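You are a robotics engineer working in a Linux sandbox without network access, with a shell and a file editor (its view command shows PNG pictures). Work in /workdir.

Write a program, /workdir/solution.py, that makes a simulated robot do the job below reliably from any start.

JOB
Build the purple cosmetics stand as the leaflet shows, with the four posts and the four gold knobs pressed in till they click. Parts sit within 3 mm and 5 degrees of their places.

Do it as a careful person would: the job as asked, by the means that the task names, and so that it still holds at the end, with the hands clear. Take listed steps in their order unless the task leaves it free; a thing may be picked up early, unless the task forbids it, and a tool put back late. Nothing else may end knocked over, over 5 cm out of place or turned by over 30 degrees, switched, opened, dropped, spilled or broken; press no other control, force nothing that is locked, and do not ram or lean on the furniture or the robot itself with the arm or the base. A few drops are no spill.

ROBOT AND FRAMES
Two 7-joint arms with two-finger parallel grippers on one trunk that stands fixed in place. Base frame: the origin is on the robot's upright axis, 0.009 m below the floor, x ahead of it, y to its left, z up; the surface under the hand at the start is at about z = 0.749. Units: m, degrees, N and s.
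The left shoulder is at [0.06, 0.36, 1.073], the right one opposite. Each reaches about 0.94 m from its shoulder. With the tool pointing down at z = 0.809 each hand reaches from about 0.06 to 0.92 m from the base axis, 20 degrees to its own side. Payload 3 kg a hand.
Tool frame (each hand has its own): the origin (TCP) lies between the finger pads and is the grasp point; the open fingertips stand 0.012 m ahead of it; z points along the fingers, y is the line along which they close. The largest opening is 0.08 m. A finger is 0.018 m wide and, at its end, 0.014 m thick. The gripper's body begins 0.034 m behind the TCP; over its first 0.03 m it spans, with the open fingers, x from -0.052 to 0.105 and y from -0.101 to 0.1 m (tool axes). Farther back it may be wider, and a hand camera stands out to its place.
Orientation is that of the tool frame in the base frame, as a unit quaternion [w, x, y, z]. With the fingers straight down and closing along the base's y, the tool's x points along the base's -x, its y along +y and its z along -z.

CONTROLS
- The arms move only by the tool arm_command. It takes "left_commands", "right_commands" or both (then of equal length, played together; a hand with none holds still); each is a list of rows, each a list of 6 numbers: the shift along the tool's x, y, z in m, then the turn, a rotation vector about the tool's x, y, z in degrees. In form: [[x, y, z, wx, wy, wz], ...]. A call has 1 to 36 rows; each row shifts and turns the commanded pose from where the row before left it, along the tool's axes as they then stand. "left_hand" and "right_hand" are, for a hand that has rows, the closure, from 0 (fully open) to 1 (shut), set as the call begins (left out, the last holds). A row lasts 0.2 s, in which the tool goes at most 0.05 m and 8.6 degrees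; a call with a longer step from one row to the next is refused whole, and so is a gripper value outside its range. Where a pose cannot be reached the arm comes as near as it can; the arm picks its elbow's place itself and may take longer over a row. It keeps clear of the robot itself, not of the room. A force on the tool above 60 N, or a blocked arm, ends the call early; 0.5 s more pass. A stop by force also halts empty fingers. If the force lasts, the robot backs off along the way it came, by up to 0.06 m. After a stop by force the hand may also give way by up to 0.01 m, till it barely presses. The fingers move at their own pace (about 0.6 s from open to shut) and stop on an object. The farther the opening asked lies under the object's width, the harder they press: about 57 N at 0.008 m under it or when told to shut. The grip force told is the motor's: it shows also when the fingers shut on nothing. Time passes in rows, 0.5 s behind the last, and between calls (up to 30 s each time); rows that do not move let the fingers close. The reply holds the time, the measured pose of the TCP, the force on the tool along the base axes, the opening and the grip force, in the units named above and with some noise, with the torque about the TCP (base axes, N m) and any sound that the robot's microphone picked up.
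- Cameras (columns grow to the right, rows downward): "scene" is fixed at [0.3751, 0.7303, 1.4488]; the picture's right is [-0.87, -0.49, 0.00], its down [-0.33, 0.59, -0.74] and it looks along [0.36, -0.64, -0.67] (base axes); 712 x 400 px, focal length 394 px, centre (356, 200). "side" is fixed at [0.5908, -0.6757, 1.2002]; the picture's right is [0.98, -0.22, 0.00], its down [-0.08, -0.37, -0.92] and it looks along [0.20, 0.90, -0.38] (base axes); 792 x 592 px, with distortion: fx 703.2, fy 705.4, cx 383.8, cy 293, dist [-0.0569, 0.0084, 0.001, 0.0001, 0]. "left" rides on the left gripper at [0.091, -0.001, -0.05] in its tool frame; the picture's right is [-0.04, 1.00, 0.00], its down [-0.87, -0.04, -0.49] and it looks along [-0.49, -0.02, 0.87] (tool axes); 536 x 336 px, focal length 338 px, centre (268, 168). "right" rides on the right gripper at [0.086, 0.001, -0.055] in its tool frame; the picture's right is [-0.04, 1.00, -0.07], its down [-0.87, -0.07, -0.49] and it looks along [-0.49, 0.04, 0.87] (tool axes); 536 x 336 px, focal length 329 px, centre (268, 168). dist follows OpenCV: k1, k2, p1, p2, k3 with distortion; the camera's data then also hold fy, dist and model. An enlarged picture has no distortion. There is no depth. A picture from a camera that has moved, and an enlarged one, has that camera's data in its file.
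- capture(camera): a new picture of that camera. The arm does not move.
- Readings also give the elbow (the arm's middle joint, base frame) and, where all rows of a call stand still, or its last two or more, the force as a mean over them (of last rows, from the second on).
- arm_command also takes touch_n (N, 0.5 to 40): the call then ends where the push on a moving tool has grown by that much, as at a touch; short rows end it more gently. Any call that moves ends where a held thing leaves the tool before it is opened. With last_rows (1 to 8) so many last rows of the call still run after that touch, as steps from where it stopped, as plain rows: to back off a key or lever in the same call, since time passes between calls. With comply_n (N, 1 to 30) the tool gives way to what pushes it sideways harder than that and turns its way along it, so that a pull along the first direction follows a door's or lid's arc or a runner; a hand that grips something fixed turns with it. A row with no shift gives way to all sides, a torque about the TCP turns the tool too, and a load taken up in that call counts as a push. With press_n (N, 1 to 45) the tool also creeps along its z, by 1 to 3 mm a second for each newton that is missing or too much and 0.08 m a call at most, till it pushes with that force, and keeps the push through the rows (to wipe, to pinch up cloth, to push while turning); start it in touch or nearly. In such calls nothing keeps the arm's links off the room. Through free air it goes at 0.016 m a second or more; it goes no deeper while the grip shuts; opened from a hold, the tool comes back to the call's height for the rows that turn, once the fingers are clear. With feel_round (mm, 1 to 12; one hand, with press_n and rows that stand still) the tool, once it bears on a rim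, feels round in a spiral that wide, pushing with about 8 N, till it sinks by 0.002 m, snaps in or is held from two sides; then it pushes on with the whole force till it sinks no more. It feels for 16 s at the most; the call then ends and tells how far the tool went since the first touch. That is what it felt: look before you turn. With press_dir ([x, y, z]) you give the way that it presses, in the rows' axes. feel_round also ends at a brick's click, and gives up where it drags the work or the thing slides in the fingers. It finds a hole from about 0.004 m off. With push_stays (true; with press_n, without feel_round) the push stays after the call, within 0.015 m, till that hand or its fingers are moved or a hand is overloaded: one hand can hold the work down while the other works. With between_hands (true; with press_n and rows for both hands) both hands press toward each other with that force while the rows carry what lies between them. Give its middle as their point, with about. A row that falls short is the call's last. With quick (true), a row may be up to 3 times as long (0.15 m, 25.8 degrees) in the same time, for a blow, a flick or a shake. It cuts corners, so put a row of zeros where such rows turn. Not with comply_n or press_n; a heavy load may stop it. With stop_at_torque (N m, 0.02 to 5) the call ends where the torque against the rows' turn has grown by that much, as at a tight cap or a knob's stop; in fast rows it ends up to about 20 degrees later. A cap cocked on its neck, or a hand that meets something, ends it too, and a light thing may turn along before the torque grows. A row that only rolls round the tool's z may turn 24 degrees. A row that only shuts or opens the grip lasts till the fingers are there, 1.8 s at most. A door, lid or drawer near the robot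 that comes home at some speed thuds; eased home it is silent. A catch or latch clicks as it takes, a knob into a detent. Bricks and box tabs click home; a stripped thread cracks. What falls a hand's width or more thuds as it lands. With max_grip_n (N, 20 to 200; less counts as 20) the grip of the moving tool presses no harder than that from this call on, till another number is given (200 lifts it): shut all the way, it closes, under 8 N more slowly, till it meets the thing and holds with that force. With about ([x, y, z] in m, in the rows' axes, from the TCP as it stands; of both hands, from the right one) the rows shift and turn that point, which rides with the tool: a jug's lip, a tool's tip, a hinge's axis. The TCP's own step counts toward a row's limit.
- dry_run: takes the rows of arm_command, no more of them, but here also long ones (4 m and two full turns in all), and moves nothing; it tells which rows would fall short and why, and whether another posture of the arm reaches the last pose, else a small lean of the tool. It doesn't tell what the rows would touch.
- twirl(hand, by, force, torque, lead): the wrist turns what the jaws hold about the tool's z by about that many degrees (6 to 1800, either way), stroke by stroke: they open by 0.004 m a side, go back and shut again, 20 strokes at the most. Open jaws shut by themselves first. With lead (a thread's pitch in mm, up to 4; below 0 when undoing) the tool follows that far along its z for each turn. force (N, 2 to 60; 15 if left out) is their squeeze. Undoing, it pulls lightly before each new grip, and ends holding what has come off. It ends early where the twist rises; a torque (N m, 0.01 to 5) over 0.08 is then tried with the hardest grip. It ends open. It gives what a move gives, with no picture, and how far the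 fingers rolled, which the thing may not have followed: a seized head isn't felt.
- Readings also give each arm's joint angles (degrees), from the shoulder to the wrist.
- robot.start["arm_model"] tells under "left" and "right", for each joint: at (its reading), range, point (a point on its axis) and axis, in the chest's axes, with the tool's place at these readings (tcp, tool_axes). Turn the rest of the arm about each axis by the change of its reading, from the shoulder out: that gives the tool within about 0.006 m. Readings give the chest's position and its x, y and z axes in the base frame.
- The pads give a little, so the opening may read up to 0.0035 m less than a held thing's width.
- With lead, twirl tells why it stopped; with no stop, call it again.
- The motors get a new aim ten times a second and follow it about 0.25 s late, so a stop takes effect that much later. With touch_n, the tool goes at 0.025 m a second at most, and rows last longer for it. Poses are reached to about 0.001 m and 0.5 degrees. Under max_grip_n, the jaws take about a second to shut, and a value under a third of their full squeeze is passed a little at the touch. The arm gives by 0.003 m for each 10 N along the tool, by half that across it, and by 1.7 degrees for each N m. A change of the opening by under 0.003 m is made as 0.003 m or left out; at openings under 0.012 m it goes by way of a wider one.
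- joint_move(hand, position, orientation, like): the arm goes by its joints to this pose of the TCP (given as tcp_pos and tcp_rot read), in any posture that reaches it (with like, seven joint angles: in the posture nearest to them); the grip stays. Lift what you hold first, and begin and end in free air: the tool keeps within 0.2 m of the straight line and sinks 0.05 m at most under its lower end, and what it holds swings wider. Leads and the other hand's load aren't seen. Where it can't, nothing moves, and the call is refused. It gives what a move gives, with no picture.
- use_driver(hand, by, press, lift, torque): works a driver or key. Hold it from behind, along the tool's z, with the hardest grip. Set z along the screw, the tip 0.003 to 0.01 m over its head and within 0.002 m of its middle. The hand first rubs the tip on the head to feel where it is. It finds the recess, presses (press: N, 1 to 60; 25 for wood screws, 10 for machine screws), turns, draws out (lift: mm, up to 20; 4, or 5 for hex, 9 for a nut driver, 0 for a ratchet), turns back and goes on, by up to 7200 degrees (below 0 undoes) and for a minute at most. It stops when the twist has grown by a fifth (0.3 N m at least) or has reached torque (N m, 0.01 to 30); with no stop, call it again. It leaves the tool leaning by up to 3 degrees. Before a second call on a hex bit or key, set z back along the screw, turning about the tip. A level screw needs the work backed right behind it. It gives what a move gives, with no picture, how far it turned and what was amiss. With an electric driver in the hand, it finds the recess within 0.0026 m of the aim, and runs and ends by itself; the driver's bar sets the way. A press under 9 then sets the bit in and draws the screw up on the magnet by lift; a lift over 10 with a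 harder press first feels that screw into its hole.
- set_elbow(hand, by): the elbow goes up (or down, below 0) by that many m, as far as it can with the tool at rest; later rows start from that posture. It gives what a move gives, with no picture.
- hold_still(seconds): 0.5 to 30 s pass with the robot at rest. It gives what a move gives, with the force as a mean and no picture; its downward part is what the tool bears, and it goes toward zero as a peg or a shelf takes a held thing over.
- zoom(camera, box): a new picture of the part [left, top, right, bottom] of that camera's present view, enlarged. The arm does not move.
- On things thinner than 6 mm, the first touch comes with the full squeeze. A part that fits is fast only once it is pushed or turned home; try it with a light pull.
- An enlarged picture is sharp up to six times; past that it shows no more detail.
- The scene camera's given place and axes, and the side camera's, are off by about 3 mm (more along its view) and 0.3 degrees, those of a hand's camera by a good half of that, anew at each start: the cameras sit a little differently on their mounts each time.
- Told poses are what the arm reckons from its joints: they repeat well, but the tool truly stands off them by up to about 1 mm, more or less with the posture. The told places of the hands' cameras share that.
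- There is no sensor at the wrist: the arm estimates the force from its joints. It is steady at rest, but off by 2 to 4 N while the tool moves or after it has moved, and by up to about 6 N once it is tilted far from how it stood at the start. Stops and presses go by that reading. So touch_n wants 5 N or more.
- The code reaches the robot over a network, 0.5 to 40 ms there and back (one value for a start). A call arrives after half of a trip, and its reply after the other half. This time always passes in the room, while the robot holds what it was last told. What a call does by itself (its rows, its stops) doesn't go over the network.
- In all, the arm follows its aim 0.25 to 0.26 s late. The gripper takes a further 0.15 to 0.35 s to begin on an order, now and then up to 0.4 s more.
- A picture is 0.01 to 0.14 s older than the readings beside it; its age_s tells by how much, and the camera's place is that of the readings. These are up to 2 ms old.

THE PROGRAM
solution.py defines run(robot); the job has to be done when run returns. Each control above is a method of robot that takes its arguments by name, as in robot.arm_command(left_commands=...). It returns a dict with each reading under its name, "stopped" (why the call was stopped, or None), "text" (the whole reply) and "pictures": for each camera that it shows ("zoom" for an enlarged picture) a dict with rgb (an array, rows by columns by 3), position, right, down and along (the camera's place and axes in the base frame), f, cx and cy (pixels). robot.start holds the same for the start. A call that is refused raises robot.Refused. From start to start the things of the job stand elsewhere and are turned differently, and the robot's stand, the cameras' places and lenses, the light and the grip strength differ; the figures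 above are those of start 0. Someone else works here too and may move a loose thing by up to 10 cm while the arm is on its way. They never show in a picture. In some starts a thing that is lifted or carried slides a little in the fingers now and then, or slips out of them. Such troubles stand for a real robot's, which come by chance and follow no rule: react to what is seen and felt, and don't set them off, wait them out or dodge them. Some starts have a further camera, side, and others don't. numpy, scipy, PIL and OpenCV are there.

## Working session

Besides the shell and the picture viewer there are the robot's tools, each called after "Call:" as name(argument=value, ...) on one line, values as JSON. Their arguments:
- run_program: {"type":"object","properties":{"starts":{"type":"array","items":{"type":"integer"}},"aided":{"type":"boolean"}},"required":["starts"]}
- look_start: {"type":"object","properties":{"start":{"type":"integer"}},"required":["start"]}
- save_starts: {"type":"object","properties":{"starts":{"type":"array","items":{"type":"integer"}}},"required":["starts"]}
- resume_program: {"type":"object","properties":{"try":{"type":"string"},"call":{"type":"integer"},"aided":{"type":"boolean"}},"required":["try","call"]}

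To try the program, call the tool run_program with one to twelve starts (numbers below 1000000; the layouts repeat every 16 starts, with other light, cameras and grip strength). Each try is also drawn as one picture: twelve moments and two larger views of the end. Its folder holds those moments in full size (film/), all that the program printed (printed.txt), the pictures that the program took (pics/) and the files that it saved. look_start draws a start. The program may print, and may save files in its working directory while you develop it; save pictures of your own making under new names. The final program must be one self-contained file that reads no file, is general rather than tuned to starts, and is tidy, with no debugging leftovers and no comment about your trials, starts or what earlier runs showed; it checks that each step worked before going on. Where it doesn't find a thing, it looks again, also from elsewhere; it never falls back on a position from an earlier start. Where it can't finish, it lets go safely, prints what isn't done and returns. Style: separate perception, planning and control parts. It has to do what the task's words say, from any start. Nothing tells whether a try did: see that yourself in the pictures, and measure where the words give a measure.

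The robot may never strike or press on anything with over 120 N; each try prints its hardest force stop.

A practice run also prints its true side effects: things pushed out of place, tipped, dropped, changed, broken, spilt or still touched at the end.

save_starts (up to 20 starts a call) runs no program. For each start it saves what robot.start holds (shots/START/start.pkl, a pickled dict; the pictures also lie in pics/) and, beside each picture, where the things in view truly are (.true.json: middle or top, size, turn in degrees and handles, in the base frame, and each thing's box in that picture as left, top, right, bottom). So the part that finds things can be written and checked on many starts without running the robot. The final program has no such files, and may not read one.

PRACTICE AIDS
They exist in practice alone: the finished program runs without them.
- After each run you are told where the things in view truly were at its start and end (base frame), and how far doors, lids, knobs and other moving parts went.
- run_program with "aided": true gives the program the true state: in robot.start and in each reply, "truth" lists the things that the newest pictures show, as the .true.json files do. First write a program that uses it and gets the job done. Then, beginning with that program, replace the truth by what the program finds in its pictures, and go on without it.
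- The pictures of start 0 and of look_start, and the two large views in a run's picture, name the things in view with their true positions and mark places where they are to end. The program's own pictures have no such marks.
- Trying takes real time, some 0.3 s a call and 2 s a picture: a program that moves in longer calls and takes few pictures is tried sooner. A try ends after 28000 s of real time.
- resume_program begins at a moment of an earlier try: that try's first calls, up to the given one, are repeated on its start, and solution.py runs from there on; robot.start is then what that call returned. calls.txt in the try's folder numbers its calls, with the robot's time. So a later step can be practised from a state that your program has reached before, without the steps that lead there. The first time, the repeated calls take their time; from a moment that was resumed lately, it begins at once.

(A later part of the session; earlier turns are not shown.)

```bash
cd /workdir && cat src/g_task.py
```

```text
# ======================================================================================================
# Task: getting about and looking
# ======================================================================================================

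CLOSE, WIDE = (0.3, 0.4, 0.52), (0.48, 0.6)       # distances to look from
SEEN = 0.4                                        # the least quality of a fit that counts


class Bench:
    """The two arms over the table, and what they have seen of it."""

    def __init__(self, robot):
        self.link = Link(robot)
        self.arms = [Arm(self.link, side) for side in ("left", "right")]
        self.scene = None
        self.in_doubt = True        # whether things may be elsewhere than the scene has them
        self.confirmed = []         # the loose parts that were seen closely, and not touched since

    def other(self, arm):
        return self.arms[arm is self.arms[0]]

    def nearest(self, body):
        return min(self.arms, key=lambda arm: norm(arm.kinematics.shoulder - body.centre))

    def terrain(self):
        """In doubt the hands stay over all parts; till the table is found, about as high as they began."""
        if not self.scene:
            return Terrain(min(origin(arm.kinematics.tool)[2] for arm in self.arms) - 0.044)
        terrain = terrain_of(self.scene)
        return Terrain(np.maximum(terrain.height, top_of(self.scene.board) + TALLEST)) if self.in_doubt else terrain

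    def travel(self, arm, goal, make_way=True):
        """Brings the tool as close over the goal as is safe to travel. Returns whether there was a way."""
        self.unwind(arm)
        ways = route(arm, goal, self.terrain(), self.other(arm).envelope)
        if ways is None:
            return make_way and self.park(self.other(arm)) and self.travel(arm, goal, make_way=False)
        stopped = arm.follow([arm.kinematics.way(arm.pose), ways[0]], ways)
        self.other(arm).check_load(stopped)
        if stopped:
            raise Setback(f"the {arm.side} arm was {stopped}")
        self.unwind(arm)
        arm.settle(tool_pose(ways[-1]), within=0.012)
        return True

    def unwind(self, arm):
        """The shoulder's joints wind up against each other over many moves; where there is room, this undoes it."""
        kinematics, joints = arm.kinematics, np.radians(arm.reading("joint angles"))
        wanted = kinematics.solve(arm.pose[None])[0][0]
        if np.abs(joints - wanted)[:3].max() > 35 * DEG:
            sway = kinematics.forward(np.linspace(joints, wanted, 12))[0]
            if (lift_needed(kinematics, sway, arm.opening, arm.load, self.terrain()).max() < 0.01
                    and gap_between(kinematics.envelope(sway), self.other(arm).envelope).min() > ARM_MARGIN):
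                with suppress(Setback):
                    arm.take_posture(wanted)

    def reach(self, arm, goal):
        if not self.travel(arm, goal):
            raise Setback(f"there is no clear way for the {arm.side} arm")

    def rise(self, arm):
        lift, = lift_needed(arm.kinematics, arm.pose[None], arm.opening, arm.load, self.terrain(), 0.008)
        if lift > 0:
            arm.glide(shift(lift * Z) @ arm.pose, pace=0.012)

    def park(self, arm):
        parking = arm.kinematics.parking
        return arm.off(parking) < 0.02 or self.travel(arm, parking, make_way=False)

    def picture(self, arm, focus=None):
        other = self.other(arm)
        view = arm.picture(focus)
        return replace(view, screens=view.screens + [hand(other.pose, other.opening)])

    def look(self, arm, aims, distances, subjects, earlier, focus=None):
        """A view of the subjects (see viewpoints) from the best place that the arm can get to."""
        other = self.other(arm)
        subjects = [(points, [hand(other.pose, other.opening), *hiding]) for points, hiding in subjects]
        for pose in viewpoints(arm, aims, distances, subjects, earlier, self.terrain(), other.envelope)[:6]:
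            if arm.off(pose) < MM or self.travel(arm, pose, make_way=False):
                break
        return self.picture(arm, focus)

    def close_views(self, arms, subjects, views=()):
        """The views given, and an enlarged one of the subjects by each of the arms."""
        points, views = np.concatenate([points for points, _ in subjects]), list(views)
        middle = (points.min(0) + points.max(0)) / 2
        for arm in arms:
            views.append(self.look(arm, [middle], CLOSE, subjects, views, widened(points)))
        return views

    def crossed_views(self, arm, subjects):
        """A view of the subjects by this arm from where it is, and as many more as it takes to tell depth."""
        views, other = [self.picture(arm, widened(np.concatenate([points for points, _ in subjects])))], self.other(arm)
        for viewer in (other, other if arm.load else arm, other):
            view = self.close_views([viewer], subjects, views)[-1]
            if all(norm(view.eye - earlier.eye) > 0.02 for earlier in views):
                views.append(view)
            if all(seen_in_depth(points, views, hiding) for points, hiding in subjects):
                break
        return views

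    def wide_views(self, earlier):
        """One more view of the table by each arm, of what the earlier ones show least."""
        if self.scene:
            middle, hiding = self.scene.board.pose @ shift(0.02 * Z), self.scene.bodies()
        else:
            middle, hiding = shift([0.74, 0, TABLE_HEIGHTS.mean()]) @ turn(Z, -np.pi / 2), []
        area = apply(middle, grid(span(0.48, 0.04), span(0.21, 0.03), [0]))
        aims = apply(middle, grid(span(0.24, 0.12), [0], [0]))
        views = list(earlier)
        for arm in sorted(self.arms, key=lambda arm: origin(arm.pose)[2]):
            if not arm.load and arm.opening < FULL_OPENING - 0.005:
                arm.open_to(FULL_OPENING)
            view = self.look(arm, aims, WIDE, [(area, hiding)], views)
            views.append(replace(view, screens=view.screens + [a.load.moved(a.pose) for a in self.arms if a.load]))
        return views

    def get_bearings(self):
        """Finds the shelves and the board, and on them the kit's size and how the cameras sit and tint."""
        views, shelves = self.wide_views([]), []
        while len(shelves) < 2:
            if len(views) >= 8:
                raise Setback("the two shelves are not to be seen")
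            views = self.wide_views(views)
            shelves = find_shelves(views, [shelf_level(views)], 1.0, 2)
        bottom, top = name_shelves(shelves, views)
        for arm in self.arms:
            own = [view for view in views if view.source == arm.side]
            arm.cast = colour_cast(own, bottom.at(grid(span(0.15, 0.01), span(0.11, 0.01), [0])), shelves)
            for view in own:
                view.cast = arm.cast
        board = find_board(views, origin(bottom.pose)[2], bottom.scale, shelves)
        if not board:
            raise Setback("the board is not to be seen")
        self.scene = Scene(board, bottom, [top])
        for arm in self.arms:
            self.park(self.other(arm))
            views += self.close_views([arm] * 4, [(thinned(bottom.skin, 60), [])])
        fit = refine(bottom, views, freedom(scale=0.02), 0.008, [top], mount_doubt=MOUNT_DOUBT)
        board = find_board(fit.views[:-8], origin(fit.body.pose)[2], fit.body.scale, shelves)
        if not board or fit.quality < SEEN:
            self.scene = None
            raise Setback("the close views of the bottom shelf do not agree")
        for arm in self.arms:
            arm.mount_error = arm.mount_error @ small_motion(fit.camera_errors[[v.source == arm.side for v in views]].mean(0))
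        self.scene = Scene(board, levelled(fit.body, board), [top])

    def survey(self):
        """Finds all the parts anew; while some are missing it looks again from other places."""
        if not self.scene:
            self.get_bearings()
        held = [arm.load.shape for arm in self.arms if arm.load]
        views, dismissed, scene = self.wide_views([]), [], None
        while len(views) < 10 and (not scene or any(scene.lacks(shape, held) > 0 for shape in (POST, TOP, KNOB))):
            views = self.wide_views(views)
            scene = find_stand(views, self.scene, held)
            if scene:
                self.scene = scene
                self.find_loose_parts(views, held, dismissed)
        if not scene:
            raise Setback("the bottom shelf is not to be seen")
        self.in_doubt, self.confirmed = False, [part for part in self.confirmed if part in scene.loose]

    def find_loose_parts(self, views, held, dismissed):
        """Adds the posts and knobs to the scene. Only standing posts are plain from afar."""
        scene = self.scene
        for shape, find in ((POST, standing_posts), (POST, fallen_posts), (KNOB, likely_knobs)):
            wanted = scene.lacks(shape, held)
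            for guess in find(views, scene.board, scene.bodies())[:wanted + 2] if wanted > 0 else ():
                if scene.lacks(shape, held) > 0 and not same_part(guess, dismissed):
                    part = guess if find is standing_posts else same_part(guess, self.confirmed) or self.inspect(guess)
                    (scene.loose if part else dismissed).append(part or guess)

    def inspect(self, guess):
        """A post or knob as close views show it, or None if there is none."""
        others, views = self.scene.bodies(), []
        nearest = self.nearest(guess)
        for arms in ([nearest, nearest], [self.other(nearest), nearest]):
            views = self.close_views(arms, [(thinned(guess.skin, 60), others)], views)
            fit = fit_closely(guess, views, self.scene.board, others)
            if not SEEN - 0.1 < fit.quality < SEEN + 0.22 and seen_in_depth(guess.skin, views, others):
                break
        if fit.quality < SEEN or not apart_from([fit], others) or not has_colour(fit.body, views, others):
            return None
        self.confirmed.append(squared(fit.body, self.scene.board))
        return self.confirmed[-1]

    def view_seat(self, arm, seat, part):
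        """Looks at a part at or over a seat, and fits the stand anew unless the hand hides it.

        Returns the views, set right by the stand, the seat's part as it is to end in them, and the bodies around.
        """
        scene = self.scene
        base = scene.seat(TOP_SEAT) if seat > TOP_SEAT else scene.bottom
        around = scene.bodies(TOP_SEAT if seat > TOP_SEAT else base, seat)
        rims = base.skin[norm((base.skin - origin(scene.seat(seat).pose))[:, :2]) < (0.02 if part.shape.round else 1)]
        views = self.crossed_views(arm, [(thinned(part.skin, 60), [base, *around]), (thinned(rims, 60), [part, *around])])
        if sum(len(outline(base, view, [part, *around]).local) for view in views) < 100:
            return views, scene.seat(seat), [base, *around]
        fit = track(base, views, [part, *around], freedom(height=0.5 * MM, tilt=1e-6, yaw=3 * DEG))
        if fit.quality < SEEN:
            raise Setback("the stand is not where it was")
        motion = fit.body.pose @ inverse(base.pose)
        seen = fit.views, scene.seat(seat).moved(motion), [fit.body, *around]
        scene.bottom = levelled(scene.bottom.moved(motion), scene.board)
        return seen


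# ======================================================================================================
# Task: the leaflet's steps
# ======================================================================================================

PRESS_N = 50
ENTRY = {POST: 0.016, TOP: 0.042, KNOB: 0.01}       # how far over its place a part begins to go on
HOVER = 0.013                                       # how far over that it is lined up
PROUD = 0.75 * MM                                   # a post or knob that stands higher than this may not be fast
CLICKS = len(SEATS) - 1                             # all but the top shelf click
PATIENCE = 40                                       # steps to get one more part home; a failed one counts thrice


class Builder(Bench):
    """Takes the leaflet's steps one by one; after a setback it looks at everything anew and goes on from there."""

    def __init__(self, robot):
        super().__init__(robot)
        self.transfer = None        # that of the part in hand
        self.aim = None             # the arm and the tool pose that the present step works with
        self.site = None            # where the bottom shelf is to go
        self.site_ready = False
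        self.clicked = set()
        self.silent_presses = Counter()

    def fetch(self, transfer):
        """Takes a part, after a last look at it from close by."""
        arm, part, scene = transfer.arm, transfer.part, self.scene
        self.confirmed = [body for body in self.confirmed if body is not part]
        self.aim = arm, transfer.grasp
        arm.open_to(transfer.hold.opening)
        self.reach(arm, transfer.grasp @ shift(-(0.06 if part.shape.round else 0.15) * Z))
        view = self.picture(arm, widened(part.skin))
        fit = track(part, [view], scene.bodies(part), freedom(height=1e-6, tilt=1e-6, yaw=4 * DEG))
        if fit.quality < SEEN or norm(fit.body.centre - part.centre) > 0.008:
            raise Setback(f"the {part.shape.name} is not where it was")
        grasp = motion_between(part, fit.body.pose) @ transfer.grasp
        self.reach(arm, grasp)
        if arm.lower(grasp) > 0.003:
            raise Setback(f"the {arm.side} hand met something on its way to the {part.shape.name}")
        arm.grip()
        if not -0.004 < arm.opening - transfer.hold.width < 0.0025 or arm.opening < 1.5 * MM:
            arm.open_to(transfer.hold.opening)
            raise Setback(f"the {arm.side} hand did not get hold of the {part.shape.name}")
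        arm.load, self.transfer = part.moved(inverse(transfer.grasp)), transfer
        if part is scene.bottom:
            scene.bottom = None
        else:
            scene.loose.remove(part)
        self.rise(arm)

    def release(self, arm):
        arm.open_to(self.transfer.hold.opening)
        self.rise(arm)

    def deliver(self, arm):
        """Brings the held part to its goal; if that can't be done as it is held now, to a place to rest."""
        planned = self.transfer.goal
        goal = self.carry(arm, [planned] if planned.seat is None else seat_goals(self.scene))
        pose = self.line_up(arm, goal) if goal else None
        if pose is None:
            self.shun_aim()
            self.put_aside(arm)
        elif goal.seat is None:
            self.set_down(arm, pose)
        else:
            self.insert(arm, pose, goal.seat)

    def carry(self, arm, goals):
        """Brings the held part over the best of the goals. Returns that one, or None if it can get to none."""
        if not goals:
            return None
        cost, pose, goal = best_placing(arm, arm.load, self.transfer.hold.opening, goals, terrain_of(self.scene))
        self.aim = arm, pose
        return goal if np.isfinite(cost) and self.travel(arm, pose) else None

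    def put_aside(self, arm):
        """Sets the held part down at a free place; by touch alone if it can't be seen how it is held."""
        goal = self.carry(arm, resting_goals([arm], self.scene, arm.load.moved(arm.pose)))
        if not goal:
            raise Setback(f"there is nowhere to put the {arm.load.shape.name}")
        pose = self.line_up(arm, goal)
        if pose is None:
            self.set_down(arm, motion_between(arm.load.moved(arm.pose), goal.pose) @ arm.pose, leeway=0.05)
        else:
            self.set_down(arm, pose)

    def sight_load(self, arm, goal):
        """Sees how the part lies in the fingers and where its goal is.

        Returns the tool's pose with the part there, or None if the part can't be made out.
        """
        part = arm.load.moved(arm.pose)
        if goal.seat is None:
            target, around = goal, self.scene.bodies()
            views = self.crossed_views(arm, [(thinned(part.skin, 60), around)])
        else:
            views, target, around = self.view_seat(arm, goal.seat, part)
        fit = fit_in_hand(part, arm.pose, views, around)
        if fit.quality < SEEN:
            return None
        arm.load = part.moved(inverse(arm.pose) @ motion_between(part, fit.body.pose))
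        return motion_between(fit.body, target.pose) @ arm.pose

    def line_up(self, arm, goal):
        """Steers the held part by sight to just over its goal.

        Returns the tool's pose with the part there, or None if it has slid so that it takes a new plan.
        """
        height = HOVER + (0 if goal.seat is None else ENTRY[arm.load.shape])
        for _ in range(5):
            pose = self.sight_load(arm, goal)
            if pose is None:
                return None
            hover = shift(height * Z) @ pose
            if arm.off(hover) < 0.006:
                return pose
            if arm.off(shift(arm.height_over(pose) * Z) @ pose) > 0.01:
                if np.isinf(pose_costs(arm.kinematics, pose[None], arm.opening, self.terrain(), arm.load)[0]):
                    return None
                self.reach(arm, pose)
            if arm.lower(hover) > 0.004:
                raise Setback(f"something is in the way of the {arm.load.shape.name}")
        raise Setback(f"the {arm.load.shape.name} does not stay over its place")

    def set_down(self, arm, pose, leeway=0.006):
        if arm.lower(shift(-0.001 * Z) @ pose) > leeway:
            raise Setback(f"something is in the way of the {arm.load.shape.name}")
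        part = arm.load.moved(pose)
        if part.shape is BOTTOM:
            self.scene.bottom = part
        else:
            self.scene.loose.append(part)
        self.release(arm)
        self.in_doubt = True

    def insert(self, arm, home, seat):
        """Puts the held part, which is lined up over its seat, on it and presses it home."""
        shape = arm.load.shape
        unloaded, clicks = arm.force(), self.link.clicks
        on_rim = 0.7 * ENTRY[shape]
        if all(arm.lower(home) > on_rim for _ in range(2)):
            arm.feel_for_hole()
            if arm.height_over(home) > on_rim and self.link.clicks == clicks:
                raise Setback(f"the {shape.name} does not go onto its seat")
        if shape is TOP:
            arm.press(unloaded, 25 if arm.height_over(home) > 0.002 else 4, origin(home)[2] - 0.006)
        elif self.link.clicks == clicks:
            arm.press(unloaded, PRESS_N if lean_of(home) < 20 * DEG else 12, origin(home)[2] - 0.002)
        self.scene.seated.add(seat)
        if self.link.clicks > clicks:
            self.clicked.add(seat)
        self.release(arm)
        self.check_seat(arm, seat)

    def check_seat(self, arm, seat):
        views, expected, around = self.view_seat(arm, seat, self.scene.seat(seat))
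        fit = refine(expected, views, freedom(tilt=2 * DEG, yaw=2 * DEG), 0.004, around)
        if fit.quality < SEEN or norm(fit.body.centre - expected.centre) > 0.0025:
            raise Setback(f"the {expected.shape.name} does not look seated")
        if (fit.body.centre - expected.centre)[2] > PROUD:
            self.clicked.discard(seat)

    def press_home(self, seat):
        """Presses a part that is on its seat, but has not clicked, with the fingertips."""
        plan = fingertip_pose(self.arms, self.scene, seat)
        if not plan:
            raise Setback(f"no hand reaches the {SEATS[seat][0].name} on its seat")
        arm, pose = self.aim = plan
        arm.open_to(0)
        self.reach(arm, shift(0.03 * Z) @ pose)
        unloaded, clicks = arm.force(), self.link.clicks
        arm.lower(pose)
        if self.link.clicks == clicks:
            arm.press(unloaded, PRESS_N + 5 * self.silent_presses[seat], origin(pose)[2] - 0.005)
        if self.link.clicks > clicks:
            self.clicked.add(seat)
        elif abs(arm.height_over(pose)) < 0.002:
            self.silent_presses[seat] += 1
        self.rise(arm)
        self.check_seat(arm, seat)

    def prepare_site(self):
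        """Step 1: the bottom shelf lies flat on the board, in reach, with room to take the knobs around it."""
        scene, transfer = self.scene, None
        if self.site is None or norm(origin(self.site - scene.bottom.pose)) > 0.008:
            sites = building_sites(self.arms, scene)
            if sites and not np.allclose(sites[0].pose, scene.bottom.pose, atol=1e-3):
                transfer = plan_transfer(self.arms, scene, scene.bottom, sites[:12] + sites[12::20])
            self.site = transfer.goal.pose if transfer else scene.bottom.pose
        transfer = plan_clearing(self.arms, scene, self.site) or transfer
        if transfer:
            self.fetch(transfer)
        else:
            self.site_ready = True

    def fetch_next(self):
        """Takes a loose part of the present step: one that has fallen while seats are to choose from, else a near one."""
        scene, goals = self.scene, seat_goals(self.scene)
        shape = SEATS[goals[0].seat][0]
        parts = sorted((body for body in scene.loose if body.shape is shape),
                       key=lambda body: norm(self.nearest(body).kinematics.shoulder - body.centre))
        if not parts:
            raise Setback(f"a {shape.name} is not to be found")
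        for plan, part in sorted(product((plan_transfer, plan_relay), parts), key=lambda way: way[1].tilt < 30 * DEG):
            transfer = plan(self.arms, scene, part, goals)
            if transfer:
                return self.fetch(transfer)
        for part in parts if shape.round else ():
            drag = plan_drag(self.arms, scene, part)
            if drag:
                return self.drag(drag)
        raise Setback(f"no hand can take a {shape.name} as it lies")

    def drag(self, drag):
        """Slides a thing along, so that a part which can't be taken comes free."""
        arm, self.confirmed = drag.arm, []
        self.aim = arm, drag.start
        arm.open_to(drag.opening)
        self.reach(arm, drag.start)
        if arm.lower(drag.start) > 0.003:
            raise Setback(f"the {arm.side} hand met something on its way down")
        if drag.opening > FORK:
            arm.grip()
        arm.glide(shift(drag.move) @ arm.pose, pace=0.003, touch_n=TOUCH_N)
        if drag.opening > FORK:
            arm.open_to(drag.opening)
        else:
            arm.glide(shift(-0.005 * unit(drag.move)) @ arm.pose)
        self.in_doubt = True

    def step(self):
        """Does the next thing that is needed."""
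        holder = next((arm for arm in self.arms if arm.load), None)
        if self.in_doubt:
            for arm in self.arms:
                self.rise(arm)
            self.survey()
        elif holder:
            self.deliver(holder)
        elif not self.site_ready:
            self.prepare_site()
        elif self.scene.seated - self.scene.home:
            self.press_home(min(self.scene.seated - self.scene.home))
        else:
            self.fetch_next()
        self.take_stock()

    def take_stock(self):
        """A part is home once it has clicked, or has twice borne the full force without going any deeper.

        If clicks are missing in the end, each knob is pressed once more, and with it its post.
        """
        scene, presses = self.scene, self.silent_presses
        self.clicked &= scene.seated
        scene.home = {seat for seat in scene.seated if seat in self.clicked or seat == TOP_SEAT or presses[seat] >= 2}
        if len(scene.home) == len(SEATS) and self.link.clicks < CLICKS:
            scene.home -= {seat for seat in KNOB_SEATS if not presses[seat]}

    def undone(self):
        return [shape.name for n, (shape, _) in enumerate(SEATS) if not self.scene or n not in self.scene.home]

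    def let_go(self, arm):
        """As a last resort, lowers what the hand still holds till it touches, and opens."""
        if arm.load:
            arm.lower(shift((origin(self.scene.board.pose) - origin(arm.pose)) * Z) @ arm.pose)
            self.release(arm)

    def stand_clear(self):
        """Leaves the hands empty and away from the work."""
        for arm in self.arms:
            if arm.load:
                self.attempt(self.put_aside, arm)
                self.attempt(self.let_go, arm)
        for action in (self.rise, self.park, self.park):
            for arm in self.arms:
                self.attempt(action, arm)

    def shun_aim(self):
        if self.aim:
            arm, pose = self.aim
            arm.kinematics.shunned.append(pose)

    def attempt(self, action, *arguments):
        """Returns whether the action went as planned."""
        self.aim = None
        try:
            action(*arguments)
        except Setback as setback:
            print(f"Setback: {setback}.")
            self.in_doubt = True
            self.shun_aim()
            return False
        return True

    def report(self):
        missing = ", ".join(f"{count} x {name}" for name, count in Counter(self.undone()).items())
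        if missing:
            return f"Not done; still to be put on and pressed home: {missing}."
        if self.link.clicks < CLICKS:
            return f"All parts are on and were pressed hard, but only {self.link.clicks} of {CLICKS} clicked."
        return "The stand is built."

    def build(self):
        steps = Counter()
        try:
            while (left := len(self.undone())) and steps[left] < (PATIENCE if self.scene else PATIENCE / 4):
                steps[left] += 1 if self.attempt(self.step) else 3
        finally:
            self.stand_clear()
            print(self.report())


def run(robot):
    Builder(robot).build()
```

```bash
cd /workdir && cat src/d_motion.py src/f_control.py
```

```text
# ======================================================================================================
# Planning: reach, clearance and paths
# ======================================================================================================

DOWN = np.diag([-1.0, 1, -1, 1])        # fingers straight down, closing along y
AT_TOOL = np.eye(4)                     # the tool's pose in its own frame
ELBOW_UP = np.array([0, 20, 0, 100, 0, 60, 0]) * DEG
# Joint angles within which the arm is neither stretched out nor near a singular posture.
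EASY_RANGE = np.array([(-90, 90), (-60, 90), (-90, 90), (42, 160), (-110, 110), (14, 160), (-360, 360)]) * DEG
TRAVEL_MARGIN = 0.024       # beside and under a travelling hand
SLIDE_MARGIN = {POST: 0.032, KNOB: 0.008, BOTTOM: 0.02, TOP: 0.02}      # more under a load, which may slide down
ARM_MARGIN = 0.02           # between the two arms
LIMB_RADIUS = 0.06          # of the balls that stand for the forearm


def tool_pose(way):
    """The pose for way = (x, y, z, lean as a rotation vector, yaw)."""
    return shift(way[..., :3]) @ turn(way[..., 3:6]) @ turn(Z, way[..., 6]) @ DOWN


def lean_of(pose):
    return np.arccos(np.clip(-pose[..., 2, 2], -1, 1))


class Kinematics:
    """One arm, with its elbow up."""

    def __init__(self, model, chest, tool):
        self.points = apply(chest, model["point"])
        self.axes = unit(np.array(model["axis"]) @ chest[:3, :3].T)
        self.readings, self.limits, self.tool = np.radians(model["at"]), np.radians(model["range"]), tool
        self.wrist_sense = -np.sign(self.axes[6] @ tool[:3, 2])
        self.shoulder = self.points[0]
        self.parking = shift(self.shoulder + (0.42, 0.2 * np.sign(self.shoulder[1]), 0.05)) @ DOWN
        self.other_parked = self.envelope(self.parking[None])[0] * (1, -1, 1, 1, 1)
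        self.shunned = []       # tool poses with which a step has failed

    def easy_yaw(self, position):
        """The yaw at which the last joint is in the middle of its range."""
        return bearing(position - self.shoulder) + self.wrist_sense * self.limits[6].mean()

    def way(self, pose):
        """The inverse of tool_pose, with the yaw that the wrist can take."""
        lean = swing(-Z, pose[..., :3, 2])
        easy = self.easy_yaw(origin(pose))
        yaw = easy + wrap(bearing(-(turn(-lean) @ pose)[..., :3, 0]) - easy)
        return np.concatenate([origin(pose), lean, yaw[..., None]], -1)

    def forward(self, joints):
        """For rows of joint angles: the tool's poses, and the joints' points and axes."""
        motion, points, axes = np.tile(np.eye(4), (len(joints), 1, 1)), [], []
        for point, axis, angle in zip(self.points, self.axes, (joints - self.readings).T):
            points.append(motion[:, :3, :3] @ point + origin(motion))
            axes.append(motion[:, :3, :3] @ axis)
            motion = motion @ about(point, turn(axis, angle))
        return motion @ self.tool, np.stack(points, 1), np.stack(axes, 1)

    def solve(self, poses):
        """Joint angles for the poses, and whether the poses are met."""
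        azimuth = bearing(origin(poses) - self.shoulder)
        joints = np.tile(ELBOW_UP, (len(poses), 1))
        joints[:, 0] = azimuth * np.sign(self.axes[0, 2])
        joints[:, 6] = (self.way(poses)[:, 6] - azimuth) * self.wrist_sense
        for _ in range(12):
            tool, points, axes = self.forward(joints)
            error = np.hstack([origin(poses) - origin(tool), 0.3 * rotvec(poses @ inverse(tool))])
            if norm(error).max() < 0.2 * MM:
                break
            rates = np.concatenate([np.cross(axes, origin(tool)[:, None] - points), 0.3 * axes], -1)
            rates[:, 2] = 0
            step = rates @ np.linalg.solve(np.swapaxes(rates, 1, 2) @ rates + 1e-4 * np.eye(6), error[..., None])
            joints += step[..., 0] / np.maximum(1, np.abs(step).max(1) / 0.5)
        return joints, norm(error) < MM

    def strain(self, poses, spare=0.0):
        """How awkward each pose is: 0 where it is easy, inf where no joint angle would be left to spare."""
        joints, met = self.solve(poses)
        low, high = np.clip(EASY_RANGE, self.limits[:, :1] + 12 * DEG, self.limits[:, 1:] - 12 * DEG).T
        room = np.minimum(joints - low, high - joints).min(1)
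        return np.where(met & (room > spare), ramp(room, 30 * DEG, 0) ** 2, np.inf)

    def limb(self, poses):
        """Per pose, the centres of balls that cover the forearm from the elbow on; it widens toward the wrist."""
        _, points, axes = self.forward(self.solve(poses)[0])
        elbow, wrist, across = points[:, None, 3], points[:, None, 4], axes[:, None, 5]
        along, aside = grid(np.linspace(0, 1, 7), [-0.07, 0, 0.07]).T[..., None]
        return elbow + along * (wrist - elbow) + aside * along ** 2 * across

    def envelope(self, poses):
        """Per pose, the space of the forearm and the hand, and that which they need to rise to parking height.

        It is given as upright capsules: (x, y, z) of the lower end, radius, length.
        """
        limb = self.limb(poses)
        on_hand = np.array([(0, 0, -260, 60), (0, 0, -205, 70), (0, 0, -140, 60), (0, 70, -80, 62), (0, -70, -80, 62),
                            (0, 0, -80, 62), (0, 0, -20, 50), (95, 0, -62, 40)]) * MM
        radii = np.concatenate([np.full(limb.shape[1], LIMB_RADIUS), on_hand[:, 3]])
        lengths = np.maximum(0, origin(self.parking - poses)[:, 2:])
        return np.dstack([np.hstack([limb, apply(poses, on_hand[:, :3])]), *np.broadcast_arrays(radii, lengths)])


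def gap_between(envelopes, other):
    """For each envelope, its least distance from the other one."""
    apart = envelopes[..., None, :3] - other[:, :3]
    apart[..., 2] -= np.clip(apart[..., 2], -envelopes[..., None, 4], other[:, 4])
    return (norm(apart) - envelopes[..., None, 3] - other[:, 3]).min((-1, -2))


class Terrain:
    """The height of all that is on the table, as a map. What is clear of it can also rise straight up."""
    CELL, CORNER, CELLS = 2 * MM, np.array([0.1, -1.0]), (600, 1000)

    def __init__(self, height):
        self.height = np.broadcast_to(height, self.CELLS).astype(np.float32)
        self.widened = {}

    @classmethod
    def places(cls):
        return (grid(*map(range, cls.CELLS), [0]) * cls.CELL + (*cls.CORNER, 0)).reshape(*cls.CELLS, 3)

    @classmethod
    def cells(cls, points):
        return tuple(np.clip(np.rint((points[..., k] - cls.CORNER[k]) / cls.CELL).astype(int), 0, cls.CELLS[k] - 1)
                     for k in (0, 1))

    def with_bodies(self, bodies):
        terrain = Terrain(self.height)
        for body in bodies:
            points = body.at(body.shape.surface(1.3 * MM))
            np.maximum.at(terrain.height, self.cells(points), points[:, 2].astype(np.float32))
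        return terrain

    def headroom(self, points, margin):
        """How high each set of points is over the highest thing within a margin around it."""
        if margin not in self.widened:
            steps = span(margin + self.CELL / 2, self.CELL)
            disc = np.hypot(*np.meshgrid(steps, steps)) <= margin + self.CELL / 2
            self.widened[margin] = cv2.dilate(self.height, disc.astype(np.uint8))
        return (points[..., 2] - self.widened[margin][self.cells(points)]).min(-1)


def terrain_of(scene, *without):
    """The scene as a terrain. The leaflet's place behind the board, and the next table, are kept free."""
    places = Terrain.places()
    along, across, _ = np.moveaxis(scene.board.local(places) * scene.board.scale, -1, 0)
    behind = across - BOARD.boxes[0, 1, 1] * scene.board.scale
    leaflet = np.clip(2 * behind, 0, 0.275) * (np.abs(along) < 0.28)
    height = ground(scene.board, places) + np.maximum(leaflet, 0.275 * (np.abs(along) > 0.54))
    return Terrain(height).with_bodies(scene.bodies(*without))


def limb_room(kinematics, poses, terrain):
    """How high the forearm is over the terrain for each pose."""
    around, down = grid(range(0, 360, 30), [0, 30, 55, 80]).T * DEG
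    underside = LIMB_RADIUS * (heading(around) * np.cos(down)[:, None] - np.sin(down)[:, None] * Z)
    return terrain.headroom(kinematics.limb(poses)[:, :, None] + underside, 14 * MM).min(-1)


def lift_needed(kinematics, poses, opening, load, terrain, margin=TRAVEL_MARGIN):
    """How far over each pose the tool has to be to travel, with this margin to the sides."""
    rooms = [limb_room(kinematics, poses, terrain), terrain.headroom(apply(poses, hand(AT_TOOL, opening).skin), margin)]
    if load:
        rooms.append(terrain.headroom(apply(poses, load.skin), margin) - SLIDE_MARGIN[load.shape])
    return np.maximum(0, TRAVEL_MARGIN - np.min(rooms, 0))


def route(arm, goal, terrain, other_arm):
    """Ways (see tool_pose) from straight over the tool to straight over the goal, or None if there are none."""
    kinematics, start = arm.kinematics, arm.pose
    first, last = kinematics.way(start), kinematics.way(goal)
    length = norm((last - first)[:3]) + 0.13 * norm((last - first)[3:])
    share = np.linspace(0, 1, 4 + int(length / 0.01))[:, None]
    if gap_between(kinematics.envelope(goal[None]), other_arm)[0] < ARM_MARGIN:
        return None
    for margin in (TRAVEL_MARGIN, 0.008):
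        options = []
        for bend in square(0.14, 0.07) * min(1, length / 0.3):
            ways = first + share * (last - first)
            ways[:, :3] += 4 * share * (1 - share) * bend
            needed = ways[:, 2] + lift_needed(kinematics, tool_pose(ways), arm.opening, arm.load, terrain, margin)
            hill = np.minimum(np.maximum.accumulate(needed), np.maximum.accumulate(needed[::-1])[::-1])
            ways[:, 2] = ndimage.uniform_filter1d(ndimage.maximum_filter1d(hill, 5), 5, mode="nearest")
            options.append((ways[:, 2].max() + 0.4 * norm(bend), ways))
        for _, ways in sorted(options, key=lambda option: option[0]):
            poses = tool_pose(ways)
            if np.isfinite(kinematics.strain(poses, spare=-9 * DEG)).all():
                gaps = gap_between(kinematics.envelope(np.concatenate([[start], poses])), other_arm)
                if np.all(gaps > np.minimum(np.maximum.accumulate(gaps), ARM_MARGIN) - 0.005):
                    return ways
    return None


# ======================================================================================================
# Control
# ======================================================================================================

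FULL_OPENING = 0.08
STILL = [0.0] * 6
TOUCH_N = 9


class Setback(Exception):
    """A step did not go as planned."""


class Link:
    """Calls the robot, keeps its newest readings and counts the clicks heard; a pop is a click undone."""

    def __init__(self, robot):
        self.robot, self.readings, self.clicks = robot, dict(robot.start), 0

    def call(self, name, **arguments):
        try:
            reply = getattr(self.robot, name)(**arguments)
        except self.robot.Refused as refusal:
            raise Setback(f"{name} was refused: {refusal}") from None
        self.readings.update(reply)
        heard = str(reply.get("heard"))
        self.clicks += heard.count("snap") + heard.count("click") - heard.count("pop")
        return reply


def camera_pose(picture):
    pose = shift(picture["position"])
    pose[:3, :3] = Rotation.from_matrix(np.transpose([picture[k] for k in ("right", "down", "along")])).as_matrix()
    return pose


class Arm:
    """One arm with its gripper and its camera."""

    def __init__(self, link, side):
        self.link, self.side = link, side
        chest = shift(link.readings["chest position"])
        chest[:3, :3] = np.transpose(link.readings["chest axes"])
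        self.kinematics = Kinematics(link.readings["arm_model"][side], chest, self.pose)
        self.mount_error, self.cast = np.eye(4), View.cast
        self.lens = self.view_from(link.call("capture", camera=side)["pictures"][side])
        self.told_mount = inverse(self.pose) @ self.lens.pose
        self.load = None        # the body held, in the tool frame

    def reading(self, name):
        return np.array(self.link.readings[f"{self.side}_{name}"])

    @property
    def pose(self):
        pose = shift(self.reading("tcp_pos"))
        pose[:3, :3] = Rotation.from_quat(np.roll(self.reading("tcp_rot"), -1)).as_matrix()
        return pose

    @property
    def opening(self):
        return float(self.reading("gripper_width"))

    @property
    def mount(self):
        return self.told_mount @ self.mount_error

    @property
    def envelope(self):
        return self.kinematics.envelope(self.pose[None])[0]

    # -- pictures

    def view_from(self, picture):
        return View(self.side, picture["rgb"], camera_pose(picture) @ self.mount_error, picture["f"],
                    np.array([picture["cx"], picture["cy"]]) - 0.5, cast=self.cast)

    def sight(self, pose):
        """What the camera would cover with the tool at this pose."""
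        return replace(self.lens, pose=pose @ self.mount, screens=[fingers(pose, self.opening)])

    def picture(self, focus=None):
        """A new view: all that the camera covers, or enlarged to the focus points."""
        sight = self.sight(self.pose)
        if focus is None:
            picture = self.link.call("capture", camera=self.side)["pictures"][self.side]
        else:
            size = np.array(sight.rgb.shape[1::-1])
            pixels = np.clip(sight.project(focus), 0, size)
            half = size / 2 * np.clip(np.max(np.ptp(pixels, axis=0) / size), 1 / 6, 1)
            middle = np.clip((pixels.min(0) + pixels.max(0)) / 2, half, size - half)
            box = np.rint([middle - half, middle + half]).astype(int).ravel().tolist()
            picture = self.link.call("zoom", camera=self.side, box=box)["pictures"]["zoom"]
        return replace(self.view_from(picture), screens=sight.screens)

    # -- moves

    def command(self, rows, **options):
        """Plays rows. Returns why they were stopped, or None."""
        rows = np.asarray(rows, float).tolist()
        stopped = self.link.call("arm_command", **{f"{self.side}_commands": rows}, **options)["stopped"]
        self.check_load(stopped)
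        return stopped

    def check_load(self, stopped):
        if self.load and (f"({self.side} hand): the held thing left" in str(stopped) or self.opening < 1.5 * MM):
            name, self.load = self.load.shape.name, None
            raise Setback(f"the {name} slipped out of the {self.side} hand")

    def play(self, poses, still=0, **options):
        """Goes through the poses, one to a row. Returns why it stopped short, or None."""
        steps = inverse(np.concatenate([[self.pose], poses[:-1]])) @ poses
        rows = np.hstack([origin(steps), np.degrees(rotvec(steps))]).tolist() + [STILL] * still
        for first in range(0, len(rows), 36):
            stopped = self.command(rows[first:first + 36], **options)
            if stopped:
                return stopped
        return None

    def follow(self, *legs, pace=0.03, **options):
        """Goes along legs of ways (see tool_pose), easing into and out of each. pace: metres to a row."""
        ways = []
        for leg in map(np.array, legs):
            steps = np.diff(leg, axis=0)
            rows = np.cumsum([0, *np.maximum(norm(steps[:, :3]) / pace,
                                             (norm(steps[:, 3:6]) + np.abs(steps[:, 6])) / (5.5 * DEG))])
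            share = np.linspace(0, 1, int(rows[-1]) + 3)[1:]
            done = rows[-1] * share ** 2 * (3 - 2 * share)
            ways.append(np.column_stack([np.interp(done, rows, column) for column in leg.T]))
        return self.play(tool_pose(np.concatenate(ways)), **options)

    def glide(self, goal, **options):
        return self.follow(self.kinematics.way(np.array([self.pose, goal])), **options)

    def off(self, goal):
        return pose_gap(self.pose, goal)

    def settle(self, goal, within=0.7 * MM):
        for _ in range(3):
            if within < self.off(goal) < 0.012:
                self.play(goal[None], still=1)
        if self.off(goal) > max(4 * MM, within):
            raise Setback(f"the {self.side} hand did not get where it was sent")

    def take_posture(self, joints):
        self.link.call("joint_move", hand=self.side, position=self.reading("tcp_pos").tolist(),
                       orientation=self.reading("tcp_rot").tolist(), like=np.degrees(joints).tolist())

    def open_to(self, opening):
        self.load = None
        for _ in range(3):
            self.command([STILL], **{f"{self.side}_hand": float(np.clip(1 - opening / FULL_OPENING, 0, 1))})
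            if abs(self.opening - opening) < 0.0035:
                return
        raise Setback(f"the {self.side} hand's fingers do not go where they are sent")

    def grip(self):
        """Shuts gently, then firmly."""
        for force, rows in ((20, 1), (200, 3)):
            self.command([STILL] * rows, max_grip_n=force, **{f"{self.side}_hand": 1.0})

    def force(self):
        """The mean force on the tool at rest."""
        self.command([STILL] * 2)
        return self.reading("mean force")

    # -- moves into touch

    def height_over(self, pose):
        return origin(self.pose)[2] - origin(pose)[2]

    def lower(self, goal):
        """Goes straight down to the goal, or till something is touched. Returns the height that is left."""
        self.settle(shift(self.height_over(goal) * Z) @ goal)
        if self.height_over(goal) > 0.07 and not self.glide(shift(0.045 * Z) @ goal, pace=0.01, touch_n=TOUCH_N):
            self.settle(shift(0.045 * Z) @ goal)
        self.glide(goal, pace=0.003, touch_n=TOUCH_N)
        return self.height_over(goal)

    def feel_for_hole(self):
        down = (self.pose[:3, :3].T @ -Z).tolist()
        self.command([STILL] * 3, press_n=10, press_dir=down, feel_round=5)

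    def press(self, unloaded, limit, floor):
        """Pushes straight down, ever harder, till a click, the force limit or the floor height; then lets up.

        The arm gives under the load, so each step also takes back how far the tool has strayed.
        """
        start, clicks = self.pose, self.link.clicks
        commanded, push = start, 0
        for _ in range(30):
            if self.link.clicks > clicks or push > limit or origin(self.pose)[2] < floor:
                break
            aim = shift((self.height_over(start) - (0.003 if push < limit - 8 else 0.002)) * Z) @ start
            commanded = commanded @ inverse(self.pose) @ aim
            if self.play(aim[None], still=2):
                commanded = self.pose
                break
            push = (self.reading("mean force") - unloaded)[2]
        self.glide(self.pose @ inverse(commanded) @ self.pose, pace=0.01)
```

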